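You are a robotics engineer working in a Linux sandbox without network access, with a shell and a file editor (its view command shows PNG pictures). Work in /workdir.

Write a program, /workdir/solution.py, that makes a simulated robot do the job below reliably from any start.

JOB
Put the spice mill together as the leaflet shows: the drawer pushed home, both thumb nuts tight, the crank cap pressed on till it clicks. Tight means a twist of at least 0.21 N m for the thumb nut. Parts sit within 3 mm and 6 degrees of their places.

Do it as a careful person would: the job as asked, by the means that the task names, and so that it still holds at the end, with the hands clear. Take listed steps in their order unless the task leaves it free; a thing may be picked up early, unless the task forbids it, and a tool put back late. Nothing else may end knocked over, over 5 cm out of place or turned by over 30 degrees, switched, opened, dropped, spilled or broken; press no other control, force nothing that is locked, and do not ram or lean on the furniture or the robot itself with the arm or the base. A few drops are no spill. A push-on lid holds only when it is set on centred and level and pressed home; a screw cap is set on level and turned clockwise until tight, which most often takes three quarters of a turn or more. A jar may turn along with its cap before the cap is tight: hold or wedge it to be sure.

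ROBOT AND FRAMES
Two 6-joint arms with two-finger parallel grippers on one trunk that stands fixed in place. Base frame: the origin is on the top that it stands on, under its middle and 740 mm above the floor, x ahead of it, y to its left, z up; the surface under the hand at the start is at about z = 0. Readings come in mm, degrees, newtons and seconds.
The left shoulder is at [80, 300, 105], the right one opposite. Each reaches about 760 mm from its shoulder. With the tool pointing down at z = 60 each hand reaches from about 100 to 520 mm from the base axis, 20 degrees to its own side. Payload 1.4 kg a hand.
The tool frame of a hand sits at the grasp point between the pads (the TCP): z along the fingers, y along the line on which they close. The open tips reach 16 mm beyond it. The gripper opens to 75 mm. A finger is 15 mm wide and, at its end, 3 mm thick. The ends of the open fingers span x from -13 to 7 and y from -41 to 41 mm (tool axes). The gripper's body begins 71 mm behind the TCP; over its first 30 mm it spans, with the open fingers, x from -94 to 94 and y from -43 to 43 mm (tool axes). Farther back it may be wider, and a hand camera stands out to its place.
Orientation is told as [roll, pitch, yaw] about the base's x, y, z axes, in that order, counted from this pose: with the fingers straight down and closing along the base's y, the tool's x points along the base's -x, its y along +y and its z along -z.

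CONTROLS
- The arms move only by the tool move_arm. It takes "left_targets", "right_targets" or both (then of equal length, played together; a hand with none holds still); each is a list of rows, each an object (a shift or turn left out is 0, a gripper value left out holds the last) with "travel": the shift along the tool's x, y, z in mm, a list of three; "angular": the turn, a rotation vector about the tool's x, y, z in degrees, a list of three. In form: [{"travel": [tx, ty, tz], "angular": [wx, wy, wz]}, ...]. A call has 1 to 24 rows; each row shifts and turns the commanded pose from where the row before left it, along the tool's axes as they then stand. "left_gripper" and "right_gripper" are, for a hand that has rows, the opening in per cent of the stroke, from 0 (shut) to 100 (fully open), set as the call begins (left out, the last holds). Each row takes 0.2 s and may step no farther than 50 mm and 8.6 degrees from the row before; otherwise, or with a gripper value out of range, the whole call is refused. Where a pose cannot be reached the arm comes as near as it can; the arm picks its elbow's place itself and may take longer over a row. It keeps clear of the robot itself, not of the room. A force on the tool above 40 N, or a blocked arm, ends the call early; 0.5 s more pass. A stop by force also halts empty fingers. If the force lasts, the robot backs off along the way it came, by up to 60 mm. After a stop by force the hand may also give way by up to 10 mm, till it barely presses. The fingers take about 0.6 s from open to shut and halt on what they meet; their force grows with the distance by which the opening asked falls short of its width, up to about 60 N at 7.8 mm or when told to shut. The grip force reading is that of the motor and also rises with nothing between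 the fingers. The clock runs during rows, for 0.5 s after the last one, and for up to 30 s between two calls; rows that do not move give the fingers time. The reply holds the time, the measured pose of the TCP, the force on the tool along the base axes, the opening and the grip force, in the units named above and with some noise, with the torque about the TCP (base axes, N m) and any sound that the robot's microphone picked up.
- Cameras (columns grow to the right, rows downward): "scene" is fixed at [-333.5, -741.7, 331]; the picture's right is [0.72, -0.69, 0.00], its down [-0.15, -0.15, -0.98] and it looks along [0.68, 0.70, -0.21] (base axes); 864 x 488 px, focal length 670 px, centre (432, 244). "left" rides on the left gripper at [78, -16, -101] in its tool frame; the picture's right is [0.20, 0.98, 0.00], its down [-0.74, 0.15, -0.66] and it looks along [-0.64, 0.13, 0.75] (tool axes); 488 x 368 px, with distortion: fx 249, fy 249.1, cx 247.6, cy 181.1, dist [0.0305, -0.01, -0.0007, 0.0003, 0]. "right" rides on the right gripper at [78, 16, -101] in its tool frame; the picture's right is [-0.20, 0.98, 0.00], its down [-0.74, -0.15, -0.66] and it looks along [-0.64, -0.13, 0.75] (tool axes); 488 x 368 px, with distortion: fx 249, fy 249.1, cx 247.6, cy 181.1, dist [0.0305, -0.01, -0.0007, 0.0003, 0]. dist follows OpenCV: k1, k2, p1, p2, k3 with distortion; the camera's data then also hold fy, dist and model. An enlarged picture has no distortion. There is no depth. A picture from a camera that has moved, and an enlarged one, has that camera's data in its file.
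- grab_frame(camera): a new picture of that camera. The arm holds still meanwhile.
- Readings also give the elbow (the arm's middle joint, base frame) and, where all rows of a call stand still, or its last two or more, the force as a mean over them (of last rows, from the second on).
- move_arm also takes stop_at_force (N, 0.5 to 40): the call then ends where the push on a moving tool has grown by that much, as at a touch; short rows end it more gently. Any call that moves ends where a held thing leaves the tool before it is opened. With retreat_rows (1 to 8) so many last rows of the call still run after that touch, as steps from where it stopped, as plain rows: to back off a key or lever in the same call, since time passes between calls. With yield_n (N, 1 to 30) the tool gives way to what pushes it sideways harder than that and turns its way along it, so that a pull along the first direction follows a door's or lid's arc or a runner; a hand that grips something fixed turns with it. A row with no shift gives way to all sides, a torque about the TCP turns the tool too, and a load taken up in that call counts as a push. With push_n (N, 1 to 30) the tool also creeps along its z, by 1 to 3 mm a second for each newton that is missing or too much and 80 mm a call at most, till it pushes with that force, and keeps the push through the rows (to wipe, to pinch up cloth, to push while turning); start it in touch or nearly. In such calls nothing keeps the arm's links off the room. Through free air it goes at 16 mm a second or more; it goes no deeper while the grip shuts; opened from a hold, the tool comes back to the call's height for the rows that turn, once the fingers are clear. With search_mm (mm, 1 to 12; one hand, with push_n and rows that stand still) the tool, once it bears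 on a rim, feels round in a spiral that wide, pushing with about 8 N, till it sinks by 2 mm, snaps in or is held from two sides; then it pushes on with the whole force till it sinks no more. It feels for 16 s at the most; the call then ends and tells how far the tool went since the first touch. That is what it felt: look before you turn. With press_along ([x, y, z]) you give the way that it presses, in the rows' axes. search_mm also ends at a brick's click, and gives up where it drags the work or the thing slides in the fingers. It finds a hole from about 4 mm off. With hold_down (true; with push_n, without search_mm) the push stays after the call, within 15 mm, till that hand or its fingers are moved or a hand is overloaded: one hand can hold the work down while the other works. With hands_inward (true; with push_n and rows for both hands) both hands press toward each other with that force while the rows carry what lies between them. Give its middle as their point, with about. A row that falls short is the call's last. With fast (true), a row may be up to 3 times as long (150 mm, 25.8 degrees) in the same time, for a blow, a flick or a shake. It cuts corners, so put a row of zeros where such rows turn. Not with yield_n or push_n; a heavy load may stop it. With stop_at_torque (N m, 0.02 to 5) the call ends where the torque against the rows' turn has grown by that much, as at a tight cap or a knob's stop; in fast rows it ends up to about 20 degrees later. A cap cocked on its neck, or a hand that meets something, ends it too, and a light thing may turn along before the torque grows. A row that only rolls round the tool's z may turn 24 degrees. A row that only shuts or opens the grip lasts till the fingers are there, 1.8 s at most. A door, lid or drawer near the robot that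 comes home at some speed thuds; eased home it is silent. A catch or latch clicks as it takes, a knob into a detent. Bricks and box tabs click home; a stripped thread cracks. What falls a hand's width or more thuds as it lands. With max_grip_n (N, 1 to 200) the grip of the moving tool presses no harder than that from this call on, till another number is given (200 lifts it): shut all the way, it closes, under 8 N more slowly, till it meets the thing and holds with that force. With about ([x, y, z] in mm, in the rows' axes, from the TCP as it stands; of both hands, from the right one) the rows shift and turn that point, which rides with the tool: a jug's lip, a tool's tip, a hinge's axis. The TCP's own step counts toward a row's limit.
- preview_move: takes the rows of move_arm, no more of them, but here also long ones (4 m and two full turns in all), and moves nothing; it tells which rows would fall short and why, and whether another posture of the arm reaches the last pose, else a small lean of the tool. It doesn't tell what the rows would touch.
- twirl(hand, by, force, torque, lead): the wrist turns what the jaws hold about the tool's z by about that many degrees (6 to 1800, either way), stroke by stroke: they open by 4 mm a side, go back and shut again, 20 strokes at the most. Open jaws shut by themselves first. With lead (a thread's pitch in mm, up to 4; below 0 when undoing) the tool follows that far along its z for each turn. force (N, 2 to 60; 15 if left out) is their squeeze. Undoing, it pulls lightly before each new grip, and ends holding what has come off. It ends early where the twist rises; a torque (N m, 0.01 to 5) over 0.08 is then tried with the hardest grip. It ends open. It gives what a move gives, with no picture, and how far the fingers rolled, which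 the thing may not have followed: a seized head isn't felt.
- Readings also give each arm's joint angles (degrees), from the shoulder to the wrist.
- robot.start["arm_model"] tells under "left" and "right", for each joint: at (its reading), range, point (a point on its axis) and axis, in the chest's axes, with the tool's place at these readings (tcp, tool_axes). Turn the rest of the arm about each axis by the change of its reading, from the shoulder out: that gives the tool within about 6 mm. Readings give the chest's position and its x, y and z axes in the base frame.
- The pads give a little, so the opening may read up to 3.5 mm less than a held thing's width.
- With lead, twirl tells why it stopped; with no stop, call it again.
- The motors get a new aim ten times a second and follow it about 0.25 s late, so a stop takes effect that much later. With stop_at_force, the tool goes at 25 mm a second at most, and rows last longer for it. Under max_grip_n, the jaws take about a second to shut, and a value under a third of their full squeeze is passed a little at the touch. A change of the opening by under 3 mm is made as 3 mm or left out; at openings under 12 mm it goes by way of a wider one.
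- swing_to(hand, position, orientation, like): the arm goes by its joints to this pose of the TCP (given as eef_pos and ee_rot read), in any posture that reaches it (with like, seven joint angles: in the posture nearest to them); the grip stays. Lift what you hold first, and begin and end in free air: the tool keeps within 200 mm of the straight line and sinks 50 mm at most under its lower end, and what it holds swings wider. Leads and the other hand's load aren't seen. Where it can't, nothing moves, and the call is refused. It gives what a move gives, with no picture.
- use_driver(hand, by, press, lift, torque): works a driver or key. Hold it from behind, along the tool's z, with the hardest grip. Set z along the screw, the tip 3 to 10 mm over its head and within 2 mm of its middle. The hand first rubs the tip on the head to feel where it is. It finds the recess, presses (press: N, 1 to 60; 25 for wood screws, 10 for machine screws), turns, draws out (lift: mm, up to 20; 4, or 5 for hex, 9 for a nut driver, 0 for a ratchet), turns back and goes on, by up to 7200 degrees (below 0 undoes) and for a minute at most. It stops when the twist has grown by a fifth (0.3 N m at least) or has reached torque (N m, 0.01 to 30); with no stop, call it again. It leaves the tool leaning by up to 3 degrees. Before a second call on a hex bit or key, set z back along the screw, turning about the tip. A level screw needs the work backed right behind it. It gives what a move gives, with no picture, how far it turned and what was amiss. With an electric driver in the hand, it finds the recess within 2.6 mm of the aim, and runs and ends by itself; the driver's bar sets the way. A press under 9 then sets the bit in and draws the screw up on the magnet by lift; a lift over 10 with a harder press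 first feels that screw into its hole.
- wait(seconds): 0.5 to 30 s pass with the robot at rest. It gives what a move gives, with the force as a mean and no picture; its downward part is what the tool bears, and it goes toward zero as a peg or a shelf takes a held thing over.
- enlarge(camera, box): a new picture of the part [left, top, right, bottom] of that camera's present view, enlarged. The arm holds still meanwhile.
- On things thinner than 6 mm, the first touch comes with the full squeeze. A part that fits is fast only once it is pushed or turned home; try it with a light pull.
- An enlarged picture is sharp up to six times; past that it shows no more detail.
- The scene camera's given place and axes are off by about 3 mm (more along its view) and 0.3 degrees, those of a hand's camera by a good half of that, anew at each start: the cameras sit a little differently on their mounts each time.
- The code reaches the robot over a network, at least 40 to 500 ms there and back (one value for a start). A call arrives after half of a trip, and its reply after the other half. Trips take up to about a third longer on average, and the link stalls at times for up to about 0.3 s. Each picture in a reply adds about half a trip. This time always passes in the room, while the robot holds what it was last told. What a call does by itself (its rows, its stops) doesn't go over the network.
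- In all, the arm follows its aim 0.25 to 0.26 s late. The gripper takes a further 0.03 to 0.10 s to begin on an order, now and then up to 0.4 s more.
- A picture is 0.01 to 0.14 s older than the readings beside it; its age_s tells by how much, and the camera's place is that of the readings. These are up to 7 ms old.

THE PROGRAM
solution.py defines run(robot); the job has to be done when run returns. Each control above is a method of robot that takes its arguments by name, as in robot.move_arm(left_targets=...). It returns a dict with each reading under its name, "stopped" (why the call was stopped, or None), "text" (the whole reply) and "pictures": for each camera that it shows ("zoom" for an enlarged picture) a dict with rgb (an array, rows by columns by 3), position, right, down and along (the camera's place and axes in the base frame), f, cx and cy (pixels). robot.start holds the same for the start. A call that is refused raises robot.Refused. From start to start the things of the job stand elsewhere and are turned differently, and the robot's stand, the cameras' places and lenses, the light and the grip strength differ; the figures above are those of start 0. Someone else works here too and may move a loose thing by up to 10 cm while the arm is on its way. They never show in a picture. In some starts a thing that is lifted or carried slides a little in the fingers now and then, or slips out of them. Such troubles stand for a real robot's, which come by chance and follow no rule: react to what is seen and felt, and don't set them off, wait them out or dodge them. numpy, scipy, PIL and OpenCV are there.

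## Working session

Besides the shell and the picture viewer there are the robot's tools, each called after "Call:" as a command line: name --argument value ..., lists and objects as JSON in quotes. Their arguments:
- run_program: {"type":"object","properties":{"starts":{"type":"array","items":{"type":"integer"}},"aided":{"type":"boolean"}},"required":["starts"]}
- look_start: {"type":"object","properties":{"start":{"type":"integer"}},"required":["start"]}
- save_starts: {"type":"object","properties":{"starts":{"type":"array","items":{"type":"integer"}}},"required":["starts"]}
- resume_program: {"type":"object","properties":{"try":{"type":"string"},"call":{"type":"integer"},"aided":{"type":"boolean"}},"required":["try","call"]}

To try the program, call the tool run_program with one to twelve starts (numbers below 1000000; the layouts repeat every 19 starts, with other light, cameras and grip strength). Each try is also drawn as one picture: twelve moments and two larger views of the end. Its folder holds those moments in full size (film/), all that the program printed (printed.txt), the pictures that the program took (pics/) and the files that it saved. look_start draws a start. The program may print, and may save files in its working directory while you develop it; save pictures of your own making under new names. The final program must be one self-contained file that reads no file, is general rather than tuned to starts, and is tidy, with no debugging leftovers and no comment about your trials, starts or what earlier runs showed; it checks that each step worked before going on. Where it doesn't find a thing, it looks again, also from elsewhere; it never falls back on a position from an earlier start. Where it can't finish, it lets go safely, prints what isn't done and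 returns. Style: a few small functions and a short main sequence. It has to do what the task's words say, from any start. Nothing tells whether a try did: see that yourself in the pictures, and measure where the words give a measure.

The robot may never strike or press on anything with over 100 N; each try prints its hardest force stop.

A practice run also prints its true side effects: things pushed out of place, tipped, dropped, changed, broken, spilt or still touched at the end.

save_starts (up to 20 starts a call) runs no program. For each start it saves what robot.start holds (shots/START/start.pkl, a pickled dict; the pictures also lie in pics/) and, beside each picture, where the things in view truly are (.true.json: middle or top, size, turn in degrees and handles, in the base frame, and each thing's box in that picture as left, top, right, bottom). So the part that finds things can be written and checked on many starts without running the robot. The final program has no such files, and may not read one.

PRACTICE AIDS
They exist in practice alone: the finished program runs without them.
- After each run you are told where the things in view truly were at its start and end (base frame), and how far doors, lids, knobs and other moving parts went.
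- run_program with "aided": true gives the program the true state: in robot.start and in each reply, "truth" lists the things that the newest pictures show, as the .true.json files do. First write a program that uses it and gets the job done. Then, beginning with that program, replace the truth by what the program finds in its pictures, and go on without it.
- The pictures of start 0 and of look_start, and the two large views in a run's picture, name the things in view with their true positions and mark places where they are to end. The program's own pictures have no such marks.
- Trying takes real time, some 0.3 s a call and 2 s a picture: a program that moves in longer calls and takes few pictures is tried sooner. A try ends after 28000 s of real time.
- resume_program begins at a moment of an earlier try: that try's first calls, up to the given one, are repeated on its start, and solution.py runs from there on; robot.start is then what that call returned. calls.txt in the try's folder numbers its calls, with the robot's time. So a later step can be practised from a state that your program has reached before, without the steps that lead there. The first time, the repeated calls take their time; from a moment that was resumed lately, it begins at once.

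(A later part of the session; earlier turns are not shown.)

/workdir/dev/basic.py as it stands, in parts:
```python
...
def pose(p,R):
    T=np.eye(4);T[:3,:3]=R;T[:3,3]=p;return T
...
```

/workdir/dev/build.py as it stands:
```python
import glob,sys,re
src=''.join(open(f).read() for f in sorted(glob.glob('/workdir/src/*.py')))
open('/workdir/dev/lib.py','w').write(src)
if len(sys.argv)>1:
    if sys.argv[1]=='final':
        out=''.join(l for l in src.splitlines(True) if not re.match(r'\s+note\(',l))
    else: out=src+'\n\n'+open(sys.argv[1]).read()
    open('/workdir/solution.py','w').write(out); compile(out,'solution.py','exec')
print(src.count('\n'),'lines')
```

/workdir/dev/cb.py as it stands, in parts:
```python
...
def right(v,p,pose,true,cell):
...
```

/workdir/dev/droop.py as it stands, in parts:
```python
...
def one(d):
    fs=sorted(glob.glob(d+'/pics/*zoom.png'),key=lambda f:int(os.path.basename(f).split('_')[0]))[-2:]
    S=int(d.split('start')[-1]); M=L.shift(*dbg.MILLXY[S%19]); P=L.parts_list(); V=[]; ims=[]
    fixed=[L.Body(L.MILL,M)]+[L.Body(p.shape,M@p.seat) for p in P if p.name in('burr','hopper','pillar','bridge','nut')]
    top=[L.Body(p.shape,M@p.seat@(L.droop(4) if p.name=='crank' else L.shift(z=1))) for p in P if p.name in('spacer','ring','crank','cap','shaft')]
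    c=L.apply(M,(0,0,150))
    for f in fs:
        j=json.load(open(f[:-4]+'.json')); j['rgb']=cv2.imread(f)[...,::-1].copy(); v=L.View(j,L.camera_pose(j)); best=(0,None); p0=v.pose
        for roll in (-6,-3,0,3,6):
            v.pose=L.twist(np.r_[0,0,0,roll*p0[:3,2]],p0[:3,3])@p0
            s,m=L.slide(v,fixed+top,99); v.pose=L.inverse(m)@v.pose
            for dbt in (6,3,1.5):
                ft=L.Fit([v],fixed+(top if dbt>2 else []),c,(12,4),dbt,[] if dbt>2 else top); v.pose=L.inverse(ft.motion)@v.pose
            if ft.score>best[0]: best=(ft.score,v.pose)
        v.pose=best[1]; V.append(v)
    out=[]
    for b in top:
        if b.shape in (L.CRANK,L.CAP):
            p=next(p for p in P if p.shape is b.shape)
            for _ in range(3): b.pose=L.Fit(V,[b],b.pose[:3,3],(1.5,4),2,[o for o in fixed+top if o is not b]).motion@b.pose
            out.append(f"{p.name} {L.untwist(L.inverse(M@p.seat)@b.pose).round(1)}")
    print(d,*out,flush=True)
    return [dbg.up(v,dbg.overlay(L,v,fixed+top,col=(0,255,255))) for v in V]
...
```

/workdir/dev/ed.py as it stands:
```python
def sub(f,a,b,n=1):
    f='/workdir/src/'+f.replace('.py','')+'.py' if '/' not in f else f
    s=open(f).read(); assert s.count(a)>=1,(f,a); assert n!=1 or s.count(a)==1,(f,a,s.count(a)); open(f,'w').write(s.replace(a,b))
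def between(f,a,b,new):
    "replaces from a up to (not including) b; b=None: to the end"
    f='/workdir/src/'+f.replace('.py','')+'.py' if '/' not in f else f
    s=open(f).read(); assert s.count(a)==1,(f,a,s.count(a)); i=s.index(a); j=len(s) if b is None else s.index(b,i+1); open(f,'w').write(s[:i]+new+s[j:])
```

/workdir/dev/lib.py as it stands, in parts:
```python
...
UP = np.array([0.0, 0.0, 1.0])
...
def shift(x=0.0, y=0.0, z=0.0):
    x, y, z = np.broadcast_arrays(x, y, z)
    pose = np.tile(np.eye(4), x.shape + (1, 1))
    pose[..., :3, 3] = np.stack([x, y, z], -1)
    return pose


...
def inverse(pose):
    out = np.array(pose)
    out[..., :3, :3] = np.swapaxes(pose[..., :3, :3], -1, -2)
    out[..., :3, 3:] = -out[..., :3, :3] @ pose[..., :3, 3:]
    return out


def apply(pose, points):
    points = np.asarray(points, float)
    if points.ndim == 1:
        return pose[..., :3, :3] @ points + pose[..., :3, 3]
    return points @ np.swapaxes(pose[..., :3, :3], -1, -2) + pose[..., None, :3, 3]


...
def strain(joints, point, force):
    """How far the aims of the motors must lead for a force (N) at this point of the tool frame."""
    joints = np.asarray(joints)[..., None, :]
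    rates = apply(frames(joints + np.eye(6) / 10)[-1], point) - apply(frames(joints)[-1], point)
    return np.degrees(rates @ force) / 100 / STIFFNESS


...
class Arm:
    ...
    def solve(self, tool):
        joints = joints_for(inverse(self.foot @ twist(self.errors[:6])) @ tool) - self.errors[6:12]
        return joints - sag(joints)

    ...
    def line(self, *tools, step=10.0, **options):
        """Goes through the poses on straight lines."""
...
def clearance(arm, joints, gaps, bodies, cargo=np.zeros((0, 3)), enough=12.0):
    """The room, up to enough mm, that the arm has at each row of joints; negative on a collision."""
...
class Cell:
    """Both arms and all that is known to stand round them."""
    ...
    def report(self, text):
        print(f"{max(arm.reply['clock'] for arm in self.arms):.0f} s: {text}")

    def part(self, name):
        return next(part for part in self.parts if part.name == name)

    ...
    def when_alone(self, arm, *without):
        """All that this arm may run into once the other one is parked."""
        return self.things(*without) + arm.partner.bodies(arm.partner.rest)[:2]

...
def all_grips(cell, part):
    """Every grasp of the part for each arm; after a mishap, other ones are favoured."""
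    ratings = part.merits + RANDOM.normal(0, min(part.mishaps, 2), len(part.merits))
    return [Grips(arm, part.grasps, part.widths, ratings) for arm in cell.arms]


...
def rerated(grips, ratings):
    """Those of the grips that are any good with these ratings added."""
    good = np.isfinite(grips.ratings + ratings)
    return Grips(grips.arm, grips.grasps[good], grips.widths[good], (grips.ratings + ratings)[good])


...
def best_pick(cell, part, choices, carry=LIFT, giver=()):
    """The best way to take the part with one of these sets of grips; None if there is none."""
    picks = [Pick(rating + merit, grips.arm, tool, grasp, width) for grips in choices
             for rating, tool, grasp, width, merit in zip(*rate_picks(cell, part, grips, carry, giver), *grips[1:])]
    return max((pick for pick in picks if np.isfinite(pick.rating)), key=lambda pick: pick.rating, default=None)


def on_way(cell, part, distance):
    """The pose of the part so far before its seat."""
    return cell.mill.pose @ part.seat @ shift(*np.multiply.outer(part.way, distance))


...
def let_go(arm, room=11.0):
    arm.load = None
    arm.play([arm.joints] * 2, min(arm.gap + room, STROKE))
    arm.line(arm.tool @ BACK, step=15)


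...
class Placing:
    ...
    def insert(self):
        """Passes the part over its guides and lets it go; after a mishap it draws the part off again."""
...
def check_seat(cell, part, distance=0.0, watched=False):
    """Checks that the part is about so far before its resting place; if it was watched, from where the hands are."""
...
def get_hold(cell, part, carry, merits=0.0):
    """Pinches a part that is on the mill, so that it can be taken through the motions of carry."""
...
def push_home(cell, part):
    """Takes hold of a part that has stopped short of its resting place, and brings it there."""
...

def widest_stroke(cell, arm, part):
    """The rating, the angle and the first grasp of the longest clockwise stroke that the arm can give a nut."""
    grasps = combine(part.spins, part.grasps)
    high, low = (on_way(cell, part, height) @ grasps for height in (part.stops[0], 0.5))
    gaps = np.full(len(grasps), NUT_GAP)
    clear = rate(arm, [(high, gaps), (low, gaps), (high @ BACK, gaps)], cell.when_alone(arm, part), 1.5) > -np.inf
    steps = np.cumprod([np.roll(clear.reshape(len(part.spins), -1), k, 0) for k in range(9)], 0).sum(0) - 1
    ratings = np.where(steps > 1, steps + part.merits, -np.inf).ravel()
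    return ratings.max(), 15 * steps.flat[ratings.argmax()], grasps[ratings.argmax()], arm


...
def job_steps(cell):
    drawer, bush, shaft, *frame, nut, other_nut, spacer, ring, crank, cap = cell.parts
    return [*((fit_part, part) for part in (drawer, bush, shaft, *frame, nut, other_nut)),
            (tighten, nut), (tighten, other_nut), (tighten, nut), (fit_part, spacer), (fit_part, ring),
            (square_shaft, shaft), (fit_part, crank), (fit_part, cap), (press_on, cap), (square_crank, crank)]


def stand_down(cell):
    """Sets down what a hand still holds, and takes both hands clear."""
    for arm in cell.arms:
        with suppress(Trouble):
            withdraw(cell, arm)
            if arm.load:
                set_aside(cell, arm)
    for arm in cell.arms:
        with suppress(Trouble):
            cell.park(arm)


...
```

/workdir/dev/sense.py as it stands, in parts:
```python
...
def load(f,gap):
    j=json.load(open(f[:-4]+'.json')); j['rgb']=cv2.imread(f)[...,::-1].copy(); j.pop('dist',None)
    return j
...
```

```bash
cd /workdir; sed -i 's/if b.shape in (L.CRANK,L.CAP):/if b.shape in (L.CRANK,L.CAP,L.RING):/' dev/droop.py; (OMP_NUM_THREADS=1 python3 dev/droop.py runs/067_start107 > /tmp/d1.txt &) ; sleep 3; OMP_NUM_THREADS=1 python3 dev/droop.py runs/067_start121; sleep 2; cat /tmp/d1.txt; for d in runs/05[2-9]_* runs/06[01]_*; do [ -f $d/notes.txt ] || continue; echo "$d $(grep -B8 'result bridge' $d/notes.txt | grep seated | tail -1 | cut -d' ' -f3-) | $(grep 'result bridge' $d/notes.txt | tail -1 | sed 's/.*\] \[\(.*\)\] T.*/\1/') | $(grep 'TRUE bridge' $d/notes.txt | cut -d' ' -f4- | sed 's/mill/ /') | $(grep -o '| bridge [^|]* t[^|]*' $d/printed.txt | tail -1)"; done
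```

```text
runs/067_start121 ring [-0.5 -1.8  1.1  5.  -1.1  0.4] crank [-0.7 -1.2 -0.1  5.4  0.9  0.6] cap [-0.4 -1.7  1.1 -0.7 -0.   0.1]
runs/067_start107 ring [-1.5 -0.2  1.6  5.5 -3.2  0.2] crank [ 1.3 -0.3  2.1  5.5 -1.6  0. ] cap [-1.5 -1.2  1.5  0.3 -2.5 -0.2]
runs/052_start19  |  |  | 
runs/052_start30 [ 0.2 -0.8 0.7] [2.4 1.7 0.4] | -0.6 -0.8 0.1 -0.1 -0.3 0.1 | [-2  0  1] t0 y0   [371.0, 60.0] -90.0 | | bridge [0 0 1] t0 y0 
runs/053_start19 [ 0.1 -1.1 1.6] [ 1.5 -1.3 1. ] | -0.1 0.3 0.4 0.3 -0.7 0.1 | [0 1 1] t0 y0   [321.0, 10.0] -90.0 | | bridge [0 1 1] t0 y0 
runs/053_start20 [-0.2 0.6 1.2] [2. 1.1 1.3] | -0.2 0.6 0.5 -0.1 -1. -0.3 | [0 0 1] t0 y-1   [321.0, 110.0] -90.0 | | bridge [0 0 1] t0 y-1 
runs/055_start21  |  |  | 
runs/055_start24 [0.8 0.5 2.2] [2. 2.5 1.7] | -0.3 0.2 0.1 -0.3 -0.4 0.5 | [0 0 1] t0 y-1   [371.0, 110.0] -90.0 | | bridge [0 0 0] t0 y-1 
runs/056_start21 [-0.9 -0.7 1.1] [2.7 1. 1.7] | -0.9 -0.6 0.2 0.1 -0.9 1.  | [1 0 1] t0 y0   [375.0, 107.0] -86.0 | | bridge [0 0 1] t0 y-1 
runs/056_start25 [-1. -2.1 8. ] [1.3 0.7 3.1] |  0.5 0.1 0.3 -0.1 -0.3 1.6 | [0 1 1] t0 y1   [371.0, 10.0] -90.0 | | bridge [0 1 1] t0 y0 
runs/056_start26 [0.9 0.5 3.9] [ 1. -0.8 -0.5] | -0.1 0.3 0.2 0.1 -0.6 -0.8 | [-2  0  1] t0 y0   [371.0, 10.0] -90.0 | | bridge [0 0 1] t0 y0 
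runs/056_start28 [ 0.3 -0.3 -0. ] [ 0.7 -0.6 2.7] |  0.5 -0.8 -0.  0.  0.3 0.5 | [ 0 -1  1] t180 y0   [371.0, -190.0] -90.0 | | bridge [ 0 -1  1] t180 y0 
runs/057_start12 [-0.2 -0.6 8.2] 8.23 [2.1 0.6 2.1] |  0.2 -0.8 0.2 0. -0.9 0.3 | [-2 -1  1] t0 y0   [371.0, 60.0] -90.0 | | bridge [0 0 1] t0 y1 
runs/057_start28 [-0.8 -0.9 1.1] 1.13 [ 2.8 -0.5 0.7] |  0.6 -1.1 0.8 -0.1 -0.1 -0.1 | [0 0 1] t180 y180   [371.0, -190.0] -90.0 | | bridge [0 0 1] t180 y180 
runs/058_start13 [ 1.6 -0.5 0.9] 0.89 [ 2.2 -0.1 1.2] |  0.2 0.3 0.3 -0.1 -0.9 -0.2 | [0 0 1] t0 y180   [371.0, -90.0] -90.0 | | bridge [0 0 1] t0 y180 
runs/058_start15 [0.5 0.6 0.8] 0.84 [2.2 1.1 1.1] |  1.3 0.1 0.2 -0.1 -1.4 -0.6 | [0 0 1] t0 y0   [371.0, 110.0] -90.0 | | bridge [0 0 1] t0 y0 
runs/059_start14 [ 1.2 -1.4 8.9] 8.87 [ 2.3 -0.1 1. ] |  0.7 -1.5 0.1 0.2 -0.2 -0.7 | [ 0 -1  1] t0 y0   [370.0, -40.0] -90.0 | | bridge [0 0 1] t0 y0 
runs/059_start16 [0.7 0.1 1.3] 1.28 [1.9 1.4 1.9] | -0.5 0.8 0.4 -0.2 -0.4 -0.6 | [0 1 1] t0 y0   [371.0, 110.0] -90.0 | | bridge [0 1 1] t0 y0 
runs/060_start18 [ 0.3 -0.1 6.6] 6.63 [ 1.7 1.8 -0.8] |  0.6 -0.6 0.2 -0.1 -0.6 -0.  | [0 0 1] t0 y-1   [371.0, 110.0] -90.0 | | bridge [0 0 1] t0 y0 
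runs/060_start3 [-1.1 0.5 -0.1] -0.06 [1.8 1. 1. ] | -0.4 -0.2 0.  0.2 -0.1 0.4 | [ 0 -1  1] t180 y1   [371.0, -40.0] -90.0 | | bridge [0 0 1] t180 y0 
runs/061_start23 [0.9 0.6 3.1] 3.10 [ 2.1 -2.1 0.1] |  0.7 0.6 0.2 0.2 -0.3 0.2 | [0 1 1] t0 y-1   [371.0, 10.0] -90.0 | | bridge [0 1 0] t0 y-1 
runs/061_start27 [0.1 1.3 1.4] 1.42 [ 1.9 -1.9 0.5] | -0.5 0.5 0.4 0.4 -0.6 -0.2 | [-2  0  1] t180 y180   [371.0, -190.0] -90.0 | | bridge [0 0 0] t180 y180 
```

View /tmp/a.png

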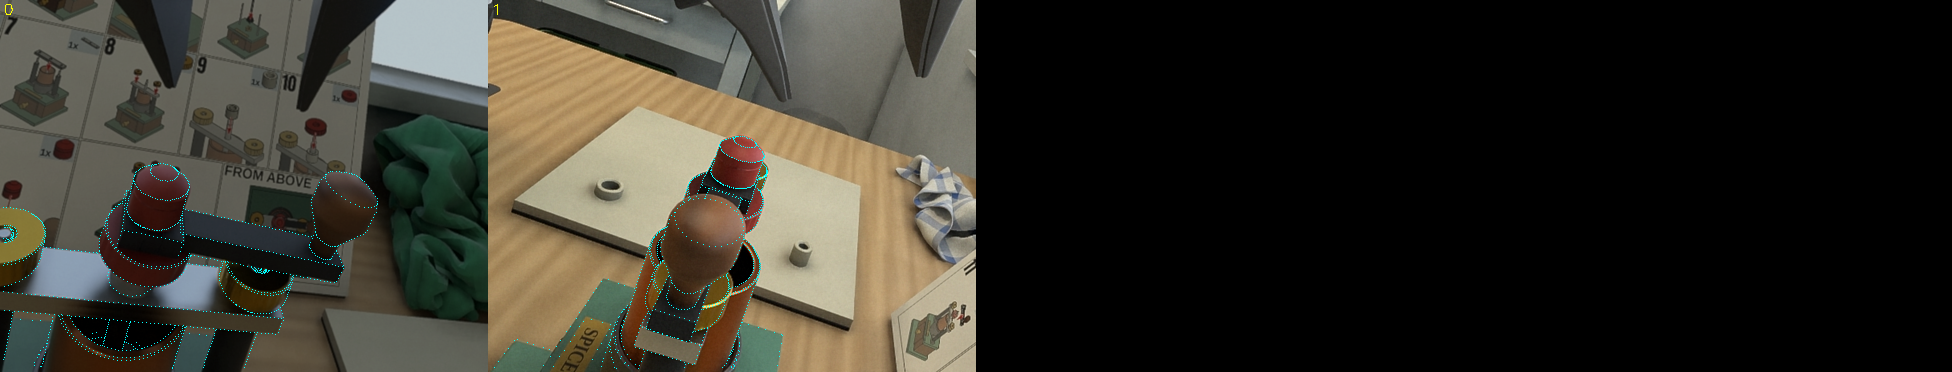

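```bash
cd /workdir; python3 - <<'E'
import sys; sys.path.insert(0,'dev')
from ed import *
sub('85_finish','def widest_stroke(','''def take_up_play(cell, bridge):
    """Draws the bridge to the left on its rods, since the crank's weight will lean the shaft to the right."""
    for _ in range(2 if bridge.mishaps < 4 else 0):
        way = cell.mill.pose[:3, Y]
        arm = get_hold(cell, bridge, [shift(*2 * way)])
        tool = shift(*2 * way) @ arm.tool
        for force in (2.5, 0):
            arm.line(tool, push=force * way - 2 * UP)
        let_go(arm)
        check_seat(cell, bridge)
        offset = (inverse(on_way(cell, bridge, 0)) @ bridge.pose)[Y, 3]
        cell.report(f"the bridge lies {offset:.1f} mm to the left")
        if offset > 0:
            break
    push_home(cell, bridge)


def widest_stroke(''')
between('90_main','    drawer, bush, shaft, *frame','def stand_down','''    drawer, bush, shaft, *frame, bridge, nut, other_nut, spacer, ring, crank, cap = cell.parts
    return [*((fit_part, part) for part in (drawer, bush, shaft, *frame, bridge)), (take_up_play, bridge),
            (fit_part, nut), (fit_part, other_nut), (tighten, nut), (tighten, other_nut), (tighten, nut),
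            (fit_part, spacer), (fit_part, ring), (square_shaft, shaft), (fit_part, crank),
            (fit_part, cap), (press_on, cap), (square_crank, crank)]


''')
E
python3 dev/build.py final; python3 dev/lint.py; cat > dev/feas2.py <<'E'
import sys,glob,pickle,types; sys.path.insert(0,'/workdir')
import numpy as np, solution as L
from multiprocessing import Pool
def job(f):
    st=pickle.load(open(f,'rb')); S=int(f.split('start')[-1].split('/')[0])%19
    start=pickle.load(open(f'/workdir/shots/{S}/start.pkl','rb')); cell=L.Cell(types.SimpleNamespace(start=start))
    cell.mill.pose=cell.backdrop.pose=st['mill']; cell.unseen.pose=None
    for b,p in zip(cell.boards,st['boards']): b.pose=p
    for p,d in zip(cell.parts,st['parts']): vars(p).update({k:v for k,v in d.items() if k in('pose','placed')})
    for a,d in zip(cell.arms,st['arms']): a.errors,a.mount=d['errors'],d['mount']
    b=cell.part('bridge')
    if not b.placed: return f'{S} not placed'
    way=cell.mill.pose[:3,1]; p=L.best_pick(cell,b,[L.rerated(g,0.) for g in L.all_grips(cell,b)],[L.shift(*2*way)])
    if not p: return f'{S} NONE'
    q=p.arm.solve(p.tool); d=L.strain(q,L.apply(L.inverse(p.grasp),b.shape.middle),2.5*way-.6*L.UP)
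    return f"{S} {p.arm.name} {p.rating:.1f} z{p.tool[:3,2].round(1)} at{L.apply(L.inverse(b.pose),L.apply(p.tool,(0,0,12))).round()} room {L.clearance(p.arm,q[None],36.,cell.when_alone(p.arm,b))[0]:.1f} lead {d.round(1)}"
with Pool(2) as P:
    for r in P.map(job,sorted(glob.glob('/workdir/runs/05[2-9]_*/state_s8.pkl')+glob.glob('/workdir/runs/06[01]_*/state_s8.pkl'))): print(r)
E
time OMP_NUM_THREADS=1 python3 dev/feas2.py
```

```text
2133 lines
unused def run
unused fn run
long []
11 left 7.1 z[ 0.  -0.8 -0.6] at[ 0. 25.  5.] room 4.1 lead [ 0.6  0.1  0.2  1.1  2.2 -0. ]
0 left 7.3 z[ 0.  -0.7 -0.7] at[ 0. 25.  5.] room 4.0 lead [ 0.5  0.1  0.3  1.9  1.9 -0. ]
1 right 5.8 z[ 0.   0.7 -0.7] at[  0. -25.   5.] room 4.1 lead [ 0.5  0.3 -0.1 -1.6  0.9  0. ]
5 right 5.7 z[ 0.   0.7 -0.7] at[  0. -25.   5.] room 4.1 lead [ 0.6  0.3 -0.1 -1.5  1.1 -0. ]
2 left 6.3 z[ 0.  -0.8 -0.6] at[ 0. 25.  5.] room 4.1 lead [0.6 0.1 0.2 0.9 2.4 0. ]
6 left 7.0 z[-0.  -0.7 -0.7] at[ 0. 25.  5.] room 4.0 lead [ 0.6  0.1  0.3  1.5  2.2 -0. ]
7 left 7.1 z[ 0.  -0.7 -0.7] at[ 0. 25.  5.] room 4.0 lead [0.6 0.1 0.3 1.8 2.  0. ]
9 left 6.0 z[-0.  -0.8 -0.6] at[ 0. 25.  5.] room 4.1 lead [ 0.6  0.2  0.4  2.5  1.2 -0. ]
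12 left 7.2 z[ 0.  -0.8 -0.6] at[-0. 25.  5.] room 4.1 lead [0.6 0.1 0.2 1.1 2.2 0. ]
9 left 6.1 z[-0.  -0.7 -0.7] at[ 0. 25.  5.] room 4.1 lead [ 0.6  0.2  0.4  2.7  1.4 -0. ]
13 left 6.6 z[-0.  -0.7 -0.7] at[ 0. 25.  5.] room 4.1 lead [0.6 0.1 0.4 2.2 1.7 0. ]
15 right 5.7 z[ 0.   0.7 -0.7] at[  0. -25.   5.] room 4.1 lead [ 0.5  0.3 -0.  -1.5  0.8  0. ]
14 left 6.8 z[-0.  -0.7 -0.7] at[ 0. 25.  5.] room 4.1 lead [ 0.6  0.1  0.3  2.   1.9 -0. ]
16 right 5.7 z[ 0.   0.7 -0.7] at[ -0. -25.   5.] room 4.1 lead [ 0.6  0.3 -0.  -1.5  1.  -0. ]
18 right 5.6 z[-0.   0.7 -0.7] at[ -0. -25.   5.] room 4.1 lead [ 0.6  0.3 -0.  -1.5  1.1 -0. ]
3 left 6.8 z[-0.  -0.7 -0.7] at[-0. 25.  5.] room 4.1 lead [ 0.6  0.1  0.3  1.9  2.  -0. ]
4 left 7.0 z[-0.  -0.7 -0.7] at[ 0. 25.  5.] room 4.0 lead [0.6 0.1 0.3 1.6 2.1 0. ]
8 left 6.2 z[ 0.  -0.7 -0.7] at[ 0. 25.  5.] room 4.1 lead [0.5 0.2 0.4 2.8 1.2 0. ]
real	0m11.043s
user	0m19.402s
sys	0m0.646s
```

```bash
cd /workdir && cp solution.py dev/final_4.py && diff dev/final_3.py dev/final_4.py; wc -l solution.py; python3 dev/lint.py
```

```text
1891a1892,1908
> def take_up_play(cell, bridge):
>     """Draws the bridge to the left on its rods, since the crank's weight will lean the shaft to the right."""
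>     for _ in range(2 if bridge.mishaps < 4 else 0):
>         way = cell.mill.pose[:3, Y]
>         arm = get_hold(cell, bridge, [shift(*2 * way)])
>         tool = shift(*2 * way) @ arm.tool
>         for force in (2.5, 0):
>             arm.line(tool, push=force * way - 2 * UP)
>         let_go(arm)
>         check_seat(cell, bridge)
>         offset = (inverse(on_way(cell, bridge, 0)) @ bridge.pose)[Y, 3]
>         cell.report(f"the bridge lies {offset:.1f} mm to the left")
>         if offset > 0:
>             break
>     push_home(cell, bridge)
> 
> 
2053,2056c2070,2074
<     drawer, bush, shaft, *frame, nut, other_nut, spacer, ring, crank, cap = cell.parts
<     return [*((fit_part, part) for part in (drawer, bush, shaft, *frame, nut, other_nut)),
<             (tighten, nut), (tighten, other_nut), (tighten, nut), (fit_part, spacer), (fit_part, ring),
<             (square_shaft, shaft), (fit_part, crank), (fit_part, cap), (press_on, cap), (square_crank, crank)]
---
>     drawer, bush, shaft, *frame, bridge, nut, other_nut, spacer, ring, crank, cap = cell.parts
>     return [*((fit_part, part) for part in (drawer, bush, shaft, *frame, bridge)), (take_up_play, bridge),
>             (fit_part, nut), (fit_part, other_nut), (tighten, nut), (tighten, other_nut), (tighten, nut),
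>             (fit_part, spacer), (fit_part, ring), (square_shaft, shaft), (fit_part, crank),
>             (fit_part, cap), (press_on, cap), (square_crank, crank)]
2103 solution.py
unused def run
unused fn run
long []
```

Call:
run_program --starts '[104,98]'

```text
start 104: the program ran to its end; ended at 2009 s after 1052 calls; force stops 0; side effects: none; picture: runs/068_start104/film.png
truly, at the start (base frame, mm): spice drawer middle [319.0, 158.0, 35.0], turned 57.0 degrees; brass bush middle [250.0, -14.0, 21.0], turned 149.0 degrees; burr shaft middle [473.0, -1.0, 78.0], turned -140.0 degrees; ring burr middle [467.0, 151.0, 31.0], turned -89.0 degrees; copper hopper middle [389.0, 3.0, 36.0], turned 82.0 degrees; black pillar middle [473.0, -510.0, 48.0], turned -90.0 degrees; black pillar middle [473.0, -570.0, 48.0], turned -90.0 degrees; bridge bar middle [273.0, -460.0, 24.0], turned -90.0 degrees; white spacer middle [512.0, -648.0, 7.0], turned -104.0 degrees; red grind ring middle [207.0, -639.0, 5.0], turned -2.0 degrees; mill crank middle [408.0, -450.0, 41.0], turned -90.0 degrees; thumb nut middle [462.0, -359.0, 10.0], turned -102.0 degrees; thumb nut middle [353.0, -566.0, 19.0], turned 172.0 degrees; red crank cap middle [506.0, -545.0, 21.0], turned -72.0 degrees; cream burr board middle [377.0, 105.0, 14.0], turned -89.0 degrees; cream parts board middle [373.0, -490.0, 13.0], turned -90.0 degrees
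truly, at the end (base frame, mm): spice drawer middle [359.0, -187.0, 35.0], turned -93.0 degrees; brass bush middle [387.0, -188.0, 73.0], turned 100.0 degrees; burr shaft middle [386.0, -189.0, 134.0], turned 180.0 degrees; ring burr middle [387.0, -188.0, 91.0], turned -92.0 degrees; copper hopper middle [387.0, -188.0, 128.0], turned 123.0 degrees; black pillar middle [384.0, -237.0, 116.0], turned -24.0 degrees; bridge bar middle [387.0, -188.0, 156.0], turned 87.0 degrees; white spacer middle [386.0, -188.0, 167.0], turned -92.0 degrees; red grind ring middle [386.0, -189.0, 179.0], turned 88.0 degrees; mill crank middle [384.0, -226.0, 202.0], turned -92.0 degrees; thumb nut middle [389.0, -141.0, 167.0], turned 166.0 degrees; thumb nut middle [384.0, -237.0, 167.0], turned 174.0 degrees; red crank cap middle [385.0, -190.0, 201.0], turned -54.0 degrees; cream parts board middle [373.0, -490.0, 13.0], turned -90.0 degrees; mill body middle [370.0, -188.0, 87.0], turned -93.0 degrees; cream burr board middle [377.0, 105.0, 14.0], turned -89.0 degrees
542 s: trouble with the burr: the burr has gone astray
981 s: the bridge lies 0.6 mm to the left
1056 s: trouble with the nut: the nut is not where it was
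1326 s: the nut resists with 0.62 N m
1554 s: the nut resists with 0.61 N m
1585 s: the nut resists with 0.45 N m
1898 s: the cap has clicked under 12 N
The spice mill is put together.

start 98: the program ran to its end; ended at 1921 s after 986 calls; force stops 0; side effects: none; picture: runs/068_start98/film.png
truly, at the start (base frame, mm): spice drawer middle [311.0, 249.0, 35.0], turned -173.0 degrees; burr shaft middle [504.0, 207.0, 78.0], turned 145.0 degrees; ring burr middle [454.0, 339.0, 31.0], turned 116.0 degrees; copper hopper middle [358.0, 142.0, 36.0], turned 109.0 degrees; black pillar middle [465.0, -374.0, 48.0], turned -90.0 degrees; black pillar middle [465.0, -434.0, 48.0], turned -90.0 degrees; bridge bar middle [265.0, -325.0, 24.0], turned -90.0 degrees; white spacer middle [365.0, -446.0, 19.0], turned 159.0 degrees; red grind ring middle [216.0, -303.0, 15.0], turned -52.0 degrees; mill crank middle [400.0, -314.0, 41.0], turned -90.0 degrees; thumb nut middle [479.0, -247.0, 19.0], turned 161.0 degrees; thumb nut middle [447.0, -298.0, 19.0], turned -18.0 degrees; red crank cap middle [308.0, -456.0, 21.0], turned 112.0 degrees; cream burr board middle [368.0, 251.0, 14.0], turned -87.0 degrees; cream parts board middle [365.0, -355.0, 13.0], turned -90.0 degrees; checked tea towel middle [662.0, 357.0, 19.0], its own corners [[662.0, 228.0, 2.0], [709.0, 313.0, 1.0], [575.0, 467.0, 10.0], [642.0, 394.0, 37.0]], 21% lying open
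truly, at the end (base frame, mm): spice drawer middle [360.0, -40.0, 35.0], turned -91.0 degrees; brass bush middle [388.0, -39.0, 73.0], turned 22.0 degrees; burr shaft middle [387.0, -39.0, 133.0], turned -180.0 degrees; ring burr middle [386.0, -39.0, 91.0], turned 90.0 degrees; copper hopper middle [387.0, -40.0, 128.0], turned 72.0 degrees; black pillar middle [387.0, 8.0, 116.0], turned -112.0 degrees; black pillar middle [387.0, -89.0, 116.0], turned -15.0 degrees; bridge bar middle [387.0, -39.0, 156.0], turned -91.0 degrees; white spacer middle [387.0, -39.0, 168.0], turned -152.0 degrees; red grind ring middle [386.0, -39.0, 179.0], turned 46.0 degrees; mill crank middle [386.0, -75.0, 202.0], turned -90.0 degrees; thumb nut middle [387.0, -88.0, 167.0], turned 151.0 degrees; thumb nut middle [387.0, 8.0, 167.0], turned 11.0 degrees; red crank cap middle [386.0, -39.0, 201.0], turned -160.0 degrees; cream parts board middle [365.0, -355.0, 13.0], turned -90.0 degrees; cream burr board middle [368.0, 251.0, 14.0], turned -87.0 degrees
298 s: trouble with the drawer: the left arm stopped: stopped in row 7 (left hand): the held thing left the tool; the commanded pose is now the measured one
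857 s: the bridge lies 0.7 mm to the left
1159 s: the nut resists with 0.60 N m
1351 s: the nut resists with 0.39 N m
1376 s: the nut resists with 0.39 N m
1689 s: trouble with the crank: the crank does not go on
1892 s: the cap has clicked under 9 N
The spice mill is put together.
```

View /workdir/runs/068_start104/film.png

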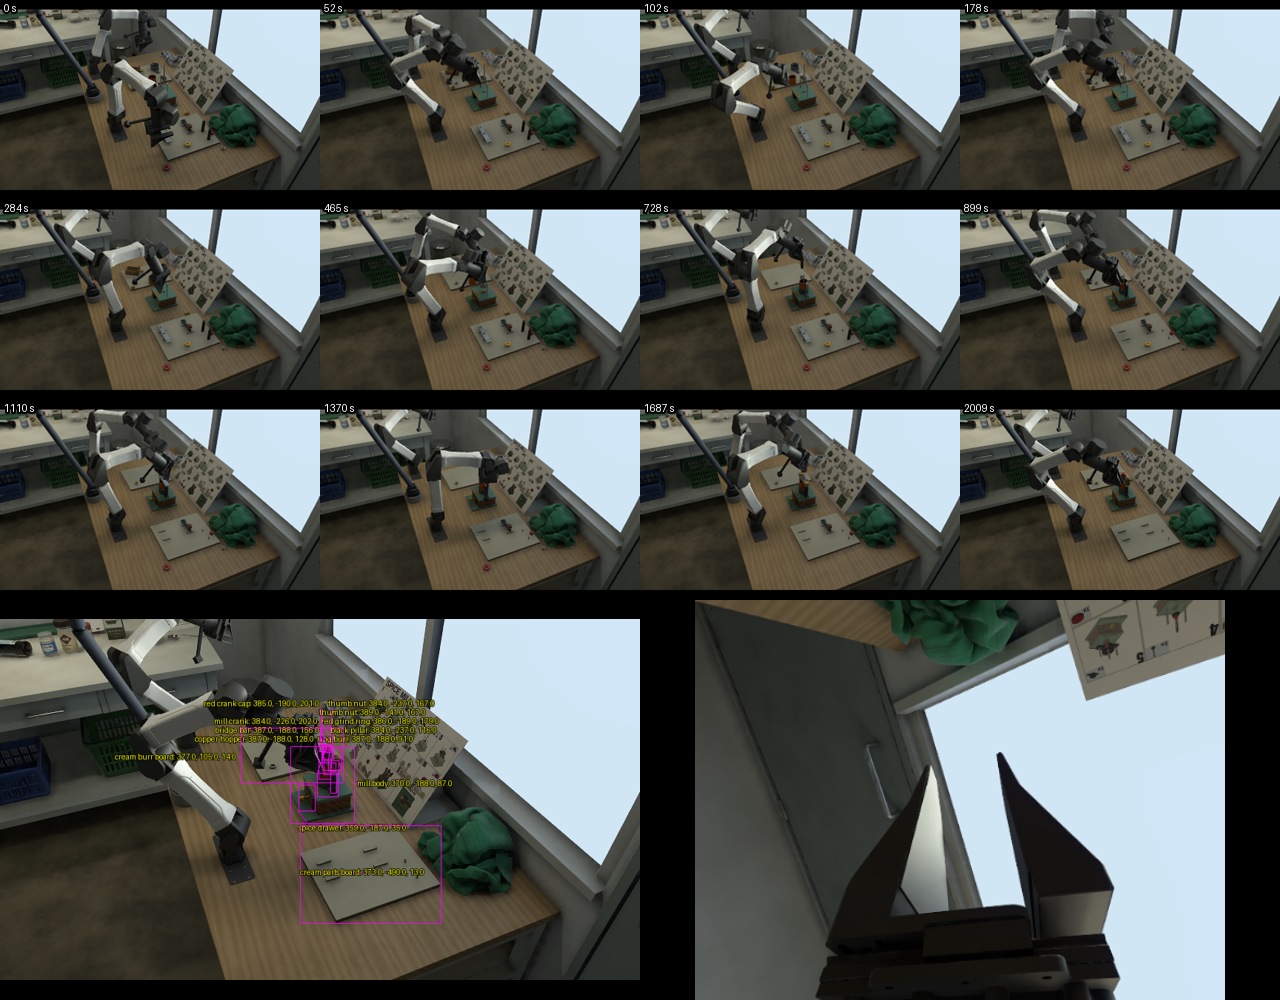

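View /workdir/runs/068_start98/film.png

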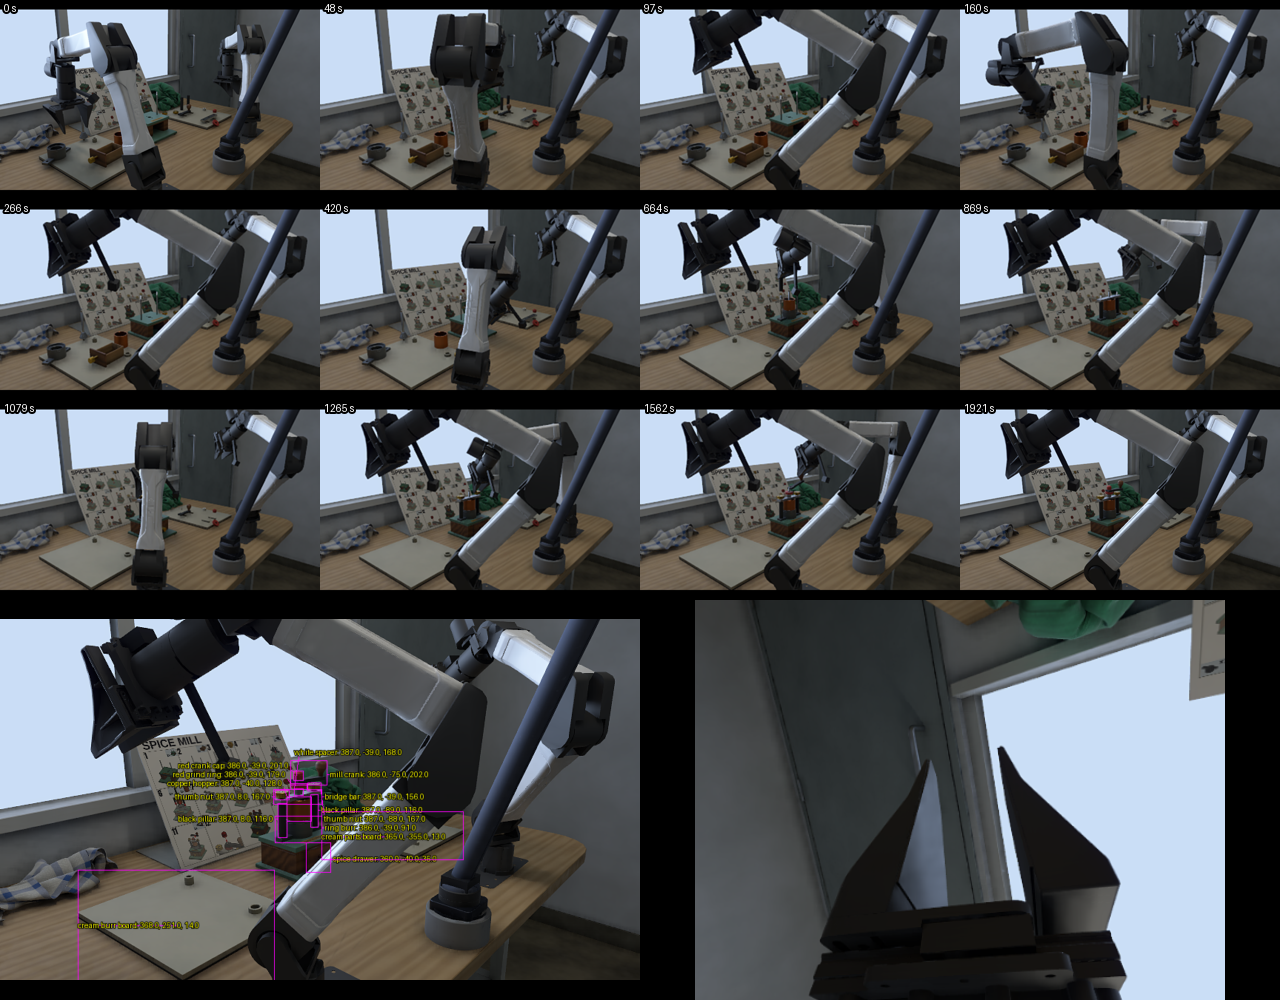

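```bash
cd /workdir && (OMP_NUM_THREADS=1 python3 dev/droop.py runs/068_start104; cp /tmp/a.png /tmp/a104.png; OMP_NUM_THREADS=1 python3 dev/droop.py runs/068_start98; cp /tmp/a.png /tmp/a98.png)
```

```text
runs/068_start104 ring [-0.1  0.4  0.6  4.5 -0.6 -0.1] crank [-1.3 -0.2  0.1  4.1  1.3  1. ] cap [-0.6 -0.4  0.8  0.6  0.9  0.2]
runs/068_start98 ring [-0.7  0.2  0.8  2.1 -1.5 -0. ] crank [-1.   0.1  0.7  3.   0.4 -0.2] cap [-0.4  0.4  0.7 -0.4  0.1 -0.3]
```

```bash
cd /workdir && grep -n "gone astray" -B32 -A12 solution.py | head -150; awk '$0 ~ /./' runs/068_start104/calls.txt | sed -n 1,5p; grep -n "" runs/068_start104/calls.txt | awk -F: '{print}' | sed -n 250,310p | cut -c1-200
```

```text
1751-
1752-    def has_passed(self, distance):
1753-        """Whether the part has sunk past a guide. Where a long way follows, that is tried by going on a little."""
1754-        ahead = max([self.stop, *(gate for gate, _ in self.part.gates if gate < distance)])
1755-        if self.lag(distance) < -2.5 and distance - ahead > 20:
1756-            self.arm.line(self.tool(distance - 13), step=4)
1757-            return self.lag(distance) < -7
1758-        return self.lag(distance) < -2.5
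1759-
1760-    def thread(self, distance, guide):
1761-        """Passes the part over a guide: it lines up, if the guide is named, and hops and wiggles till it sinks."""
1762-        for hop in range(15):
1763-            if self.has_passed(distance):
1764-                return
1765-            if guide and hop % 5 == 0:
1766-                self.line_up(distance, guide, hop > 0)
1767-            aside = 0.9 * np.sqrt(hop % 5 + hop // 5 * (hop % 5 > 0)) * np.array([np.cos(2.4 * hop), np.sin(2.4 * hop)])
1768-            aside -= (hop % 5 > 0) * 1.3 * self.arm.tool[:2, Z] * self.part.way[Z]
1769-            deep, yaw = max(distance - 6 - min(hop, 2), -2), (0, 0, 1, -1, 0)[hop % 5] * (len(self.part.spins) < 3)
1770-            self.arm.line(self.tool(distance + 2.5, aside, yaw), self.tool(deep, aside, yaw), step=2.5 if guide else 6)
1771-            if -2.5 < self.lag(distance) < (9 if hop > 1 and not guide else -1):
1772-                self.arm.line(*(self.tool(deep, 2.2 * np.sin((2 * t + hop, 3 * t)), 4 * np.sin(t))
1773-                                for t in np.arange(0, 6.3, 0.35)))
1774-        raise Trouble(f"the {self.part.name} does not go on")
1775-
1776-    def slide_home(self):
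1777-        """Takes the part the rest of the way in stages, so that it is not forced if it sticks."""
1778-        part = self.part
1779-        aside = (0, 1.5 * (part.shape is BRIDGE))  # the crank's weight will lean the shaft the other way
1780-        for distance in np.linspace(self.lag(0), self.stop, int(abs(self.lag(self.stop)) / 22) + 2)[1:]:
1781-            self.arm.line(self.tool(distance, aside), step=6, push=-0.8 * part.way)
1782-            if length(np.cross(self.miss(0), part.way)) > 9 or self.lag(distance) > 14 + 3 * min(part.mishaps, 3):
1783:                raise Trouble(f"the {part.name} has gone astray")
1784-
1785-    def hover(self):
1786-        """Carries the part to where its approach begins."""
1787-        self.cell.park(self.arm.partner)
1788-        self.cell.travel(self.arm, self.arm.solve(self.outset))
1789-        check_hold(self.cell, self.arm)
1790-
1791-    def insert(self):
1792-        """Passes the part over its guides and lets it go; after a mishap it draws the part off again."""
1793-        cell, arm, part = self.cell, self.arm, self.part
1794-        self.watch(self.nose(max(distance for distance, name in part.gates if name)), (arm.tool @ arm.mount)[:3, 3])
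1795-        try:
1 2.2 s move_arm
2 3.0 s swing_to
3 4.6 s move_arm
4 6.8 s move_arm
5 7.6 s swing_to
250:250 449.6 s enlarge
251:251 450.8 s move_arm
252:252 452.0 s move_arm
253:253 453.8 s move_arm
254:254 453.9 s enlarge
255:255 458.5 s move_arm
256:256 459.2 s swing_to
257:257 459.3 s enlarge
258:258 465.1 s move_arm
259:259 466.1 s move_arm
260:260 466.9 s swing_to
261:261 468.1 s move_arm
262:262 468.1 s enlarge
263:263 468.3 s enlarge
264:264 470.4 s move_arm
265:265 471.4 s move_arm
266:266 472.4 s move_arm
267:267 474.2 s move_arm
268:268 475.4 s move_arm
269:269 476.6 s move_arm
270:270 478.4 s move_arm
271:271 478.4 s enlarge
272:272 478.6 s enlarge
273:273 483.8 s move_arm
274:274 484.6 s swing_to
275:275 486.0 s move_arm
276:276 489.2 s move_arm
277:277 490.0 s swing_to
278:278 491.0 s move_arm
279:279 491.1 s enlarge
280:280 493.1 s move_arm
281:281 493.2 s enlarge
282:282 494.4 s move_arm
283:283 495.4 s move_arm
284:284 496.5 s move_arm
285:285 498.5 s move_arm
286:286 498.6 s enlarge
287:287 504.3 s move_arm
288:288 505.1 s swing_to
289:289 505.2 s enlarge
290:290 509.2 s move_arm
291:291 510.0 s swing_to
292:292 512.0 s move_arm
293:293 513.0 s move_arm
294:294 513.9 s move_arm
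295:295 514.0 s enlarge
296:296 514.2 s enlarge
297:297 515.6 s move_arm
298:298 515.6 s enlarge
299:299 523.0 s move_arm
300:300 524.0 s move_arm
301:301 525.1 s move_arm
302:302 526.1 s move_arm
303:303 527.9 s move_arm
304:304 530.0 s move_arm
305:305 532.4 s move_arm
306:306 536.8 s move_arm
307:307 538.0 s move_arm
308:308 539.4 s move_arm
309:309 542.4 s move_arm
310:310 546.0 s move_arm
```

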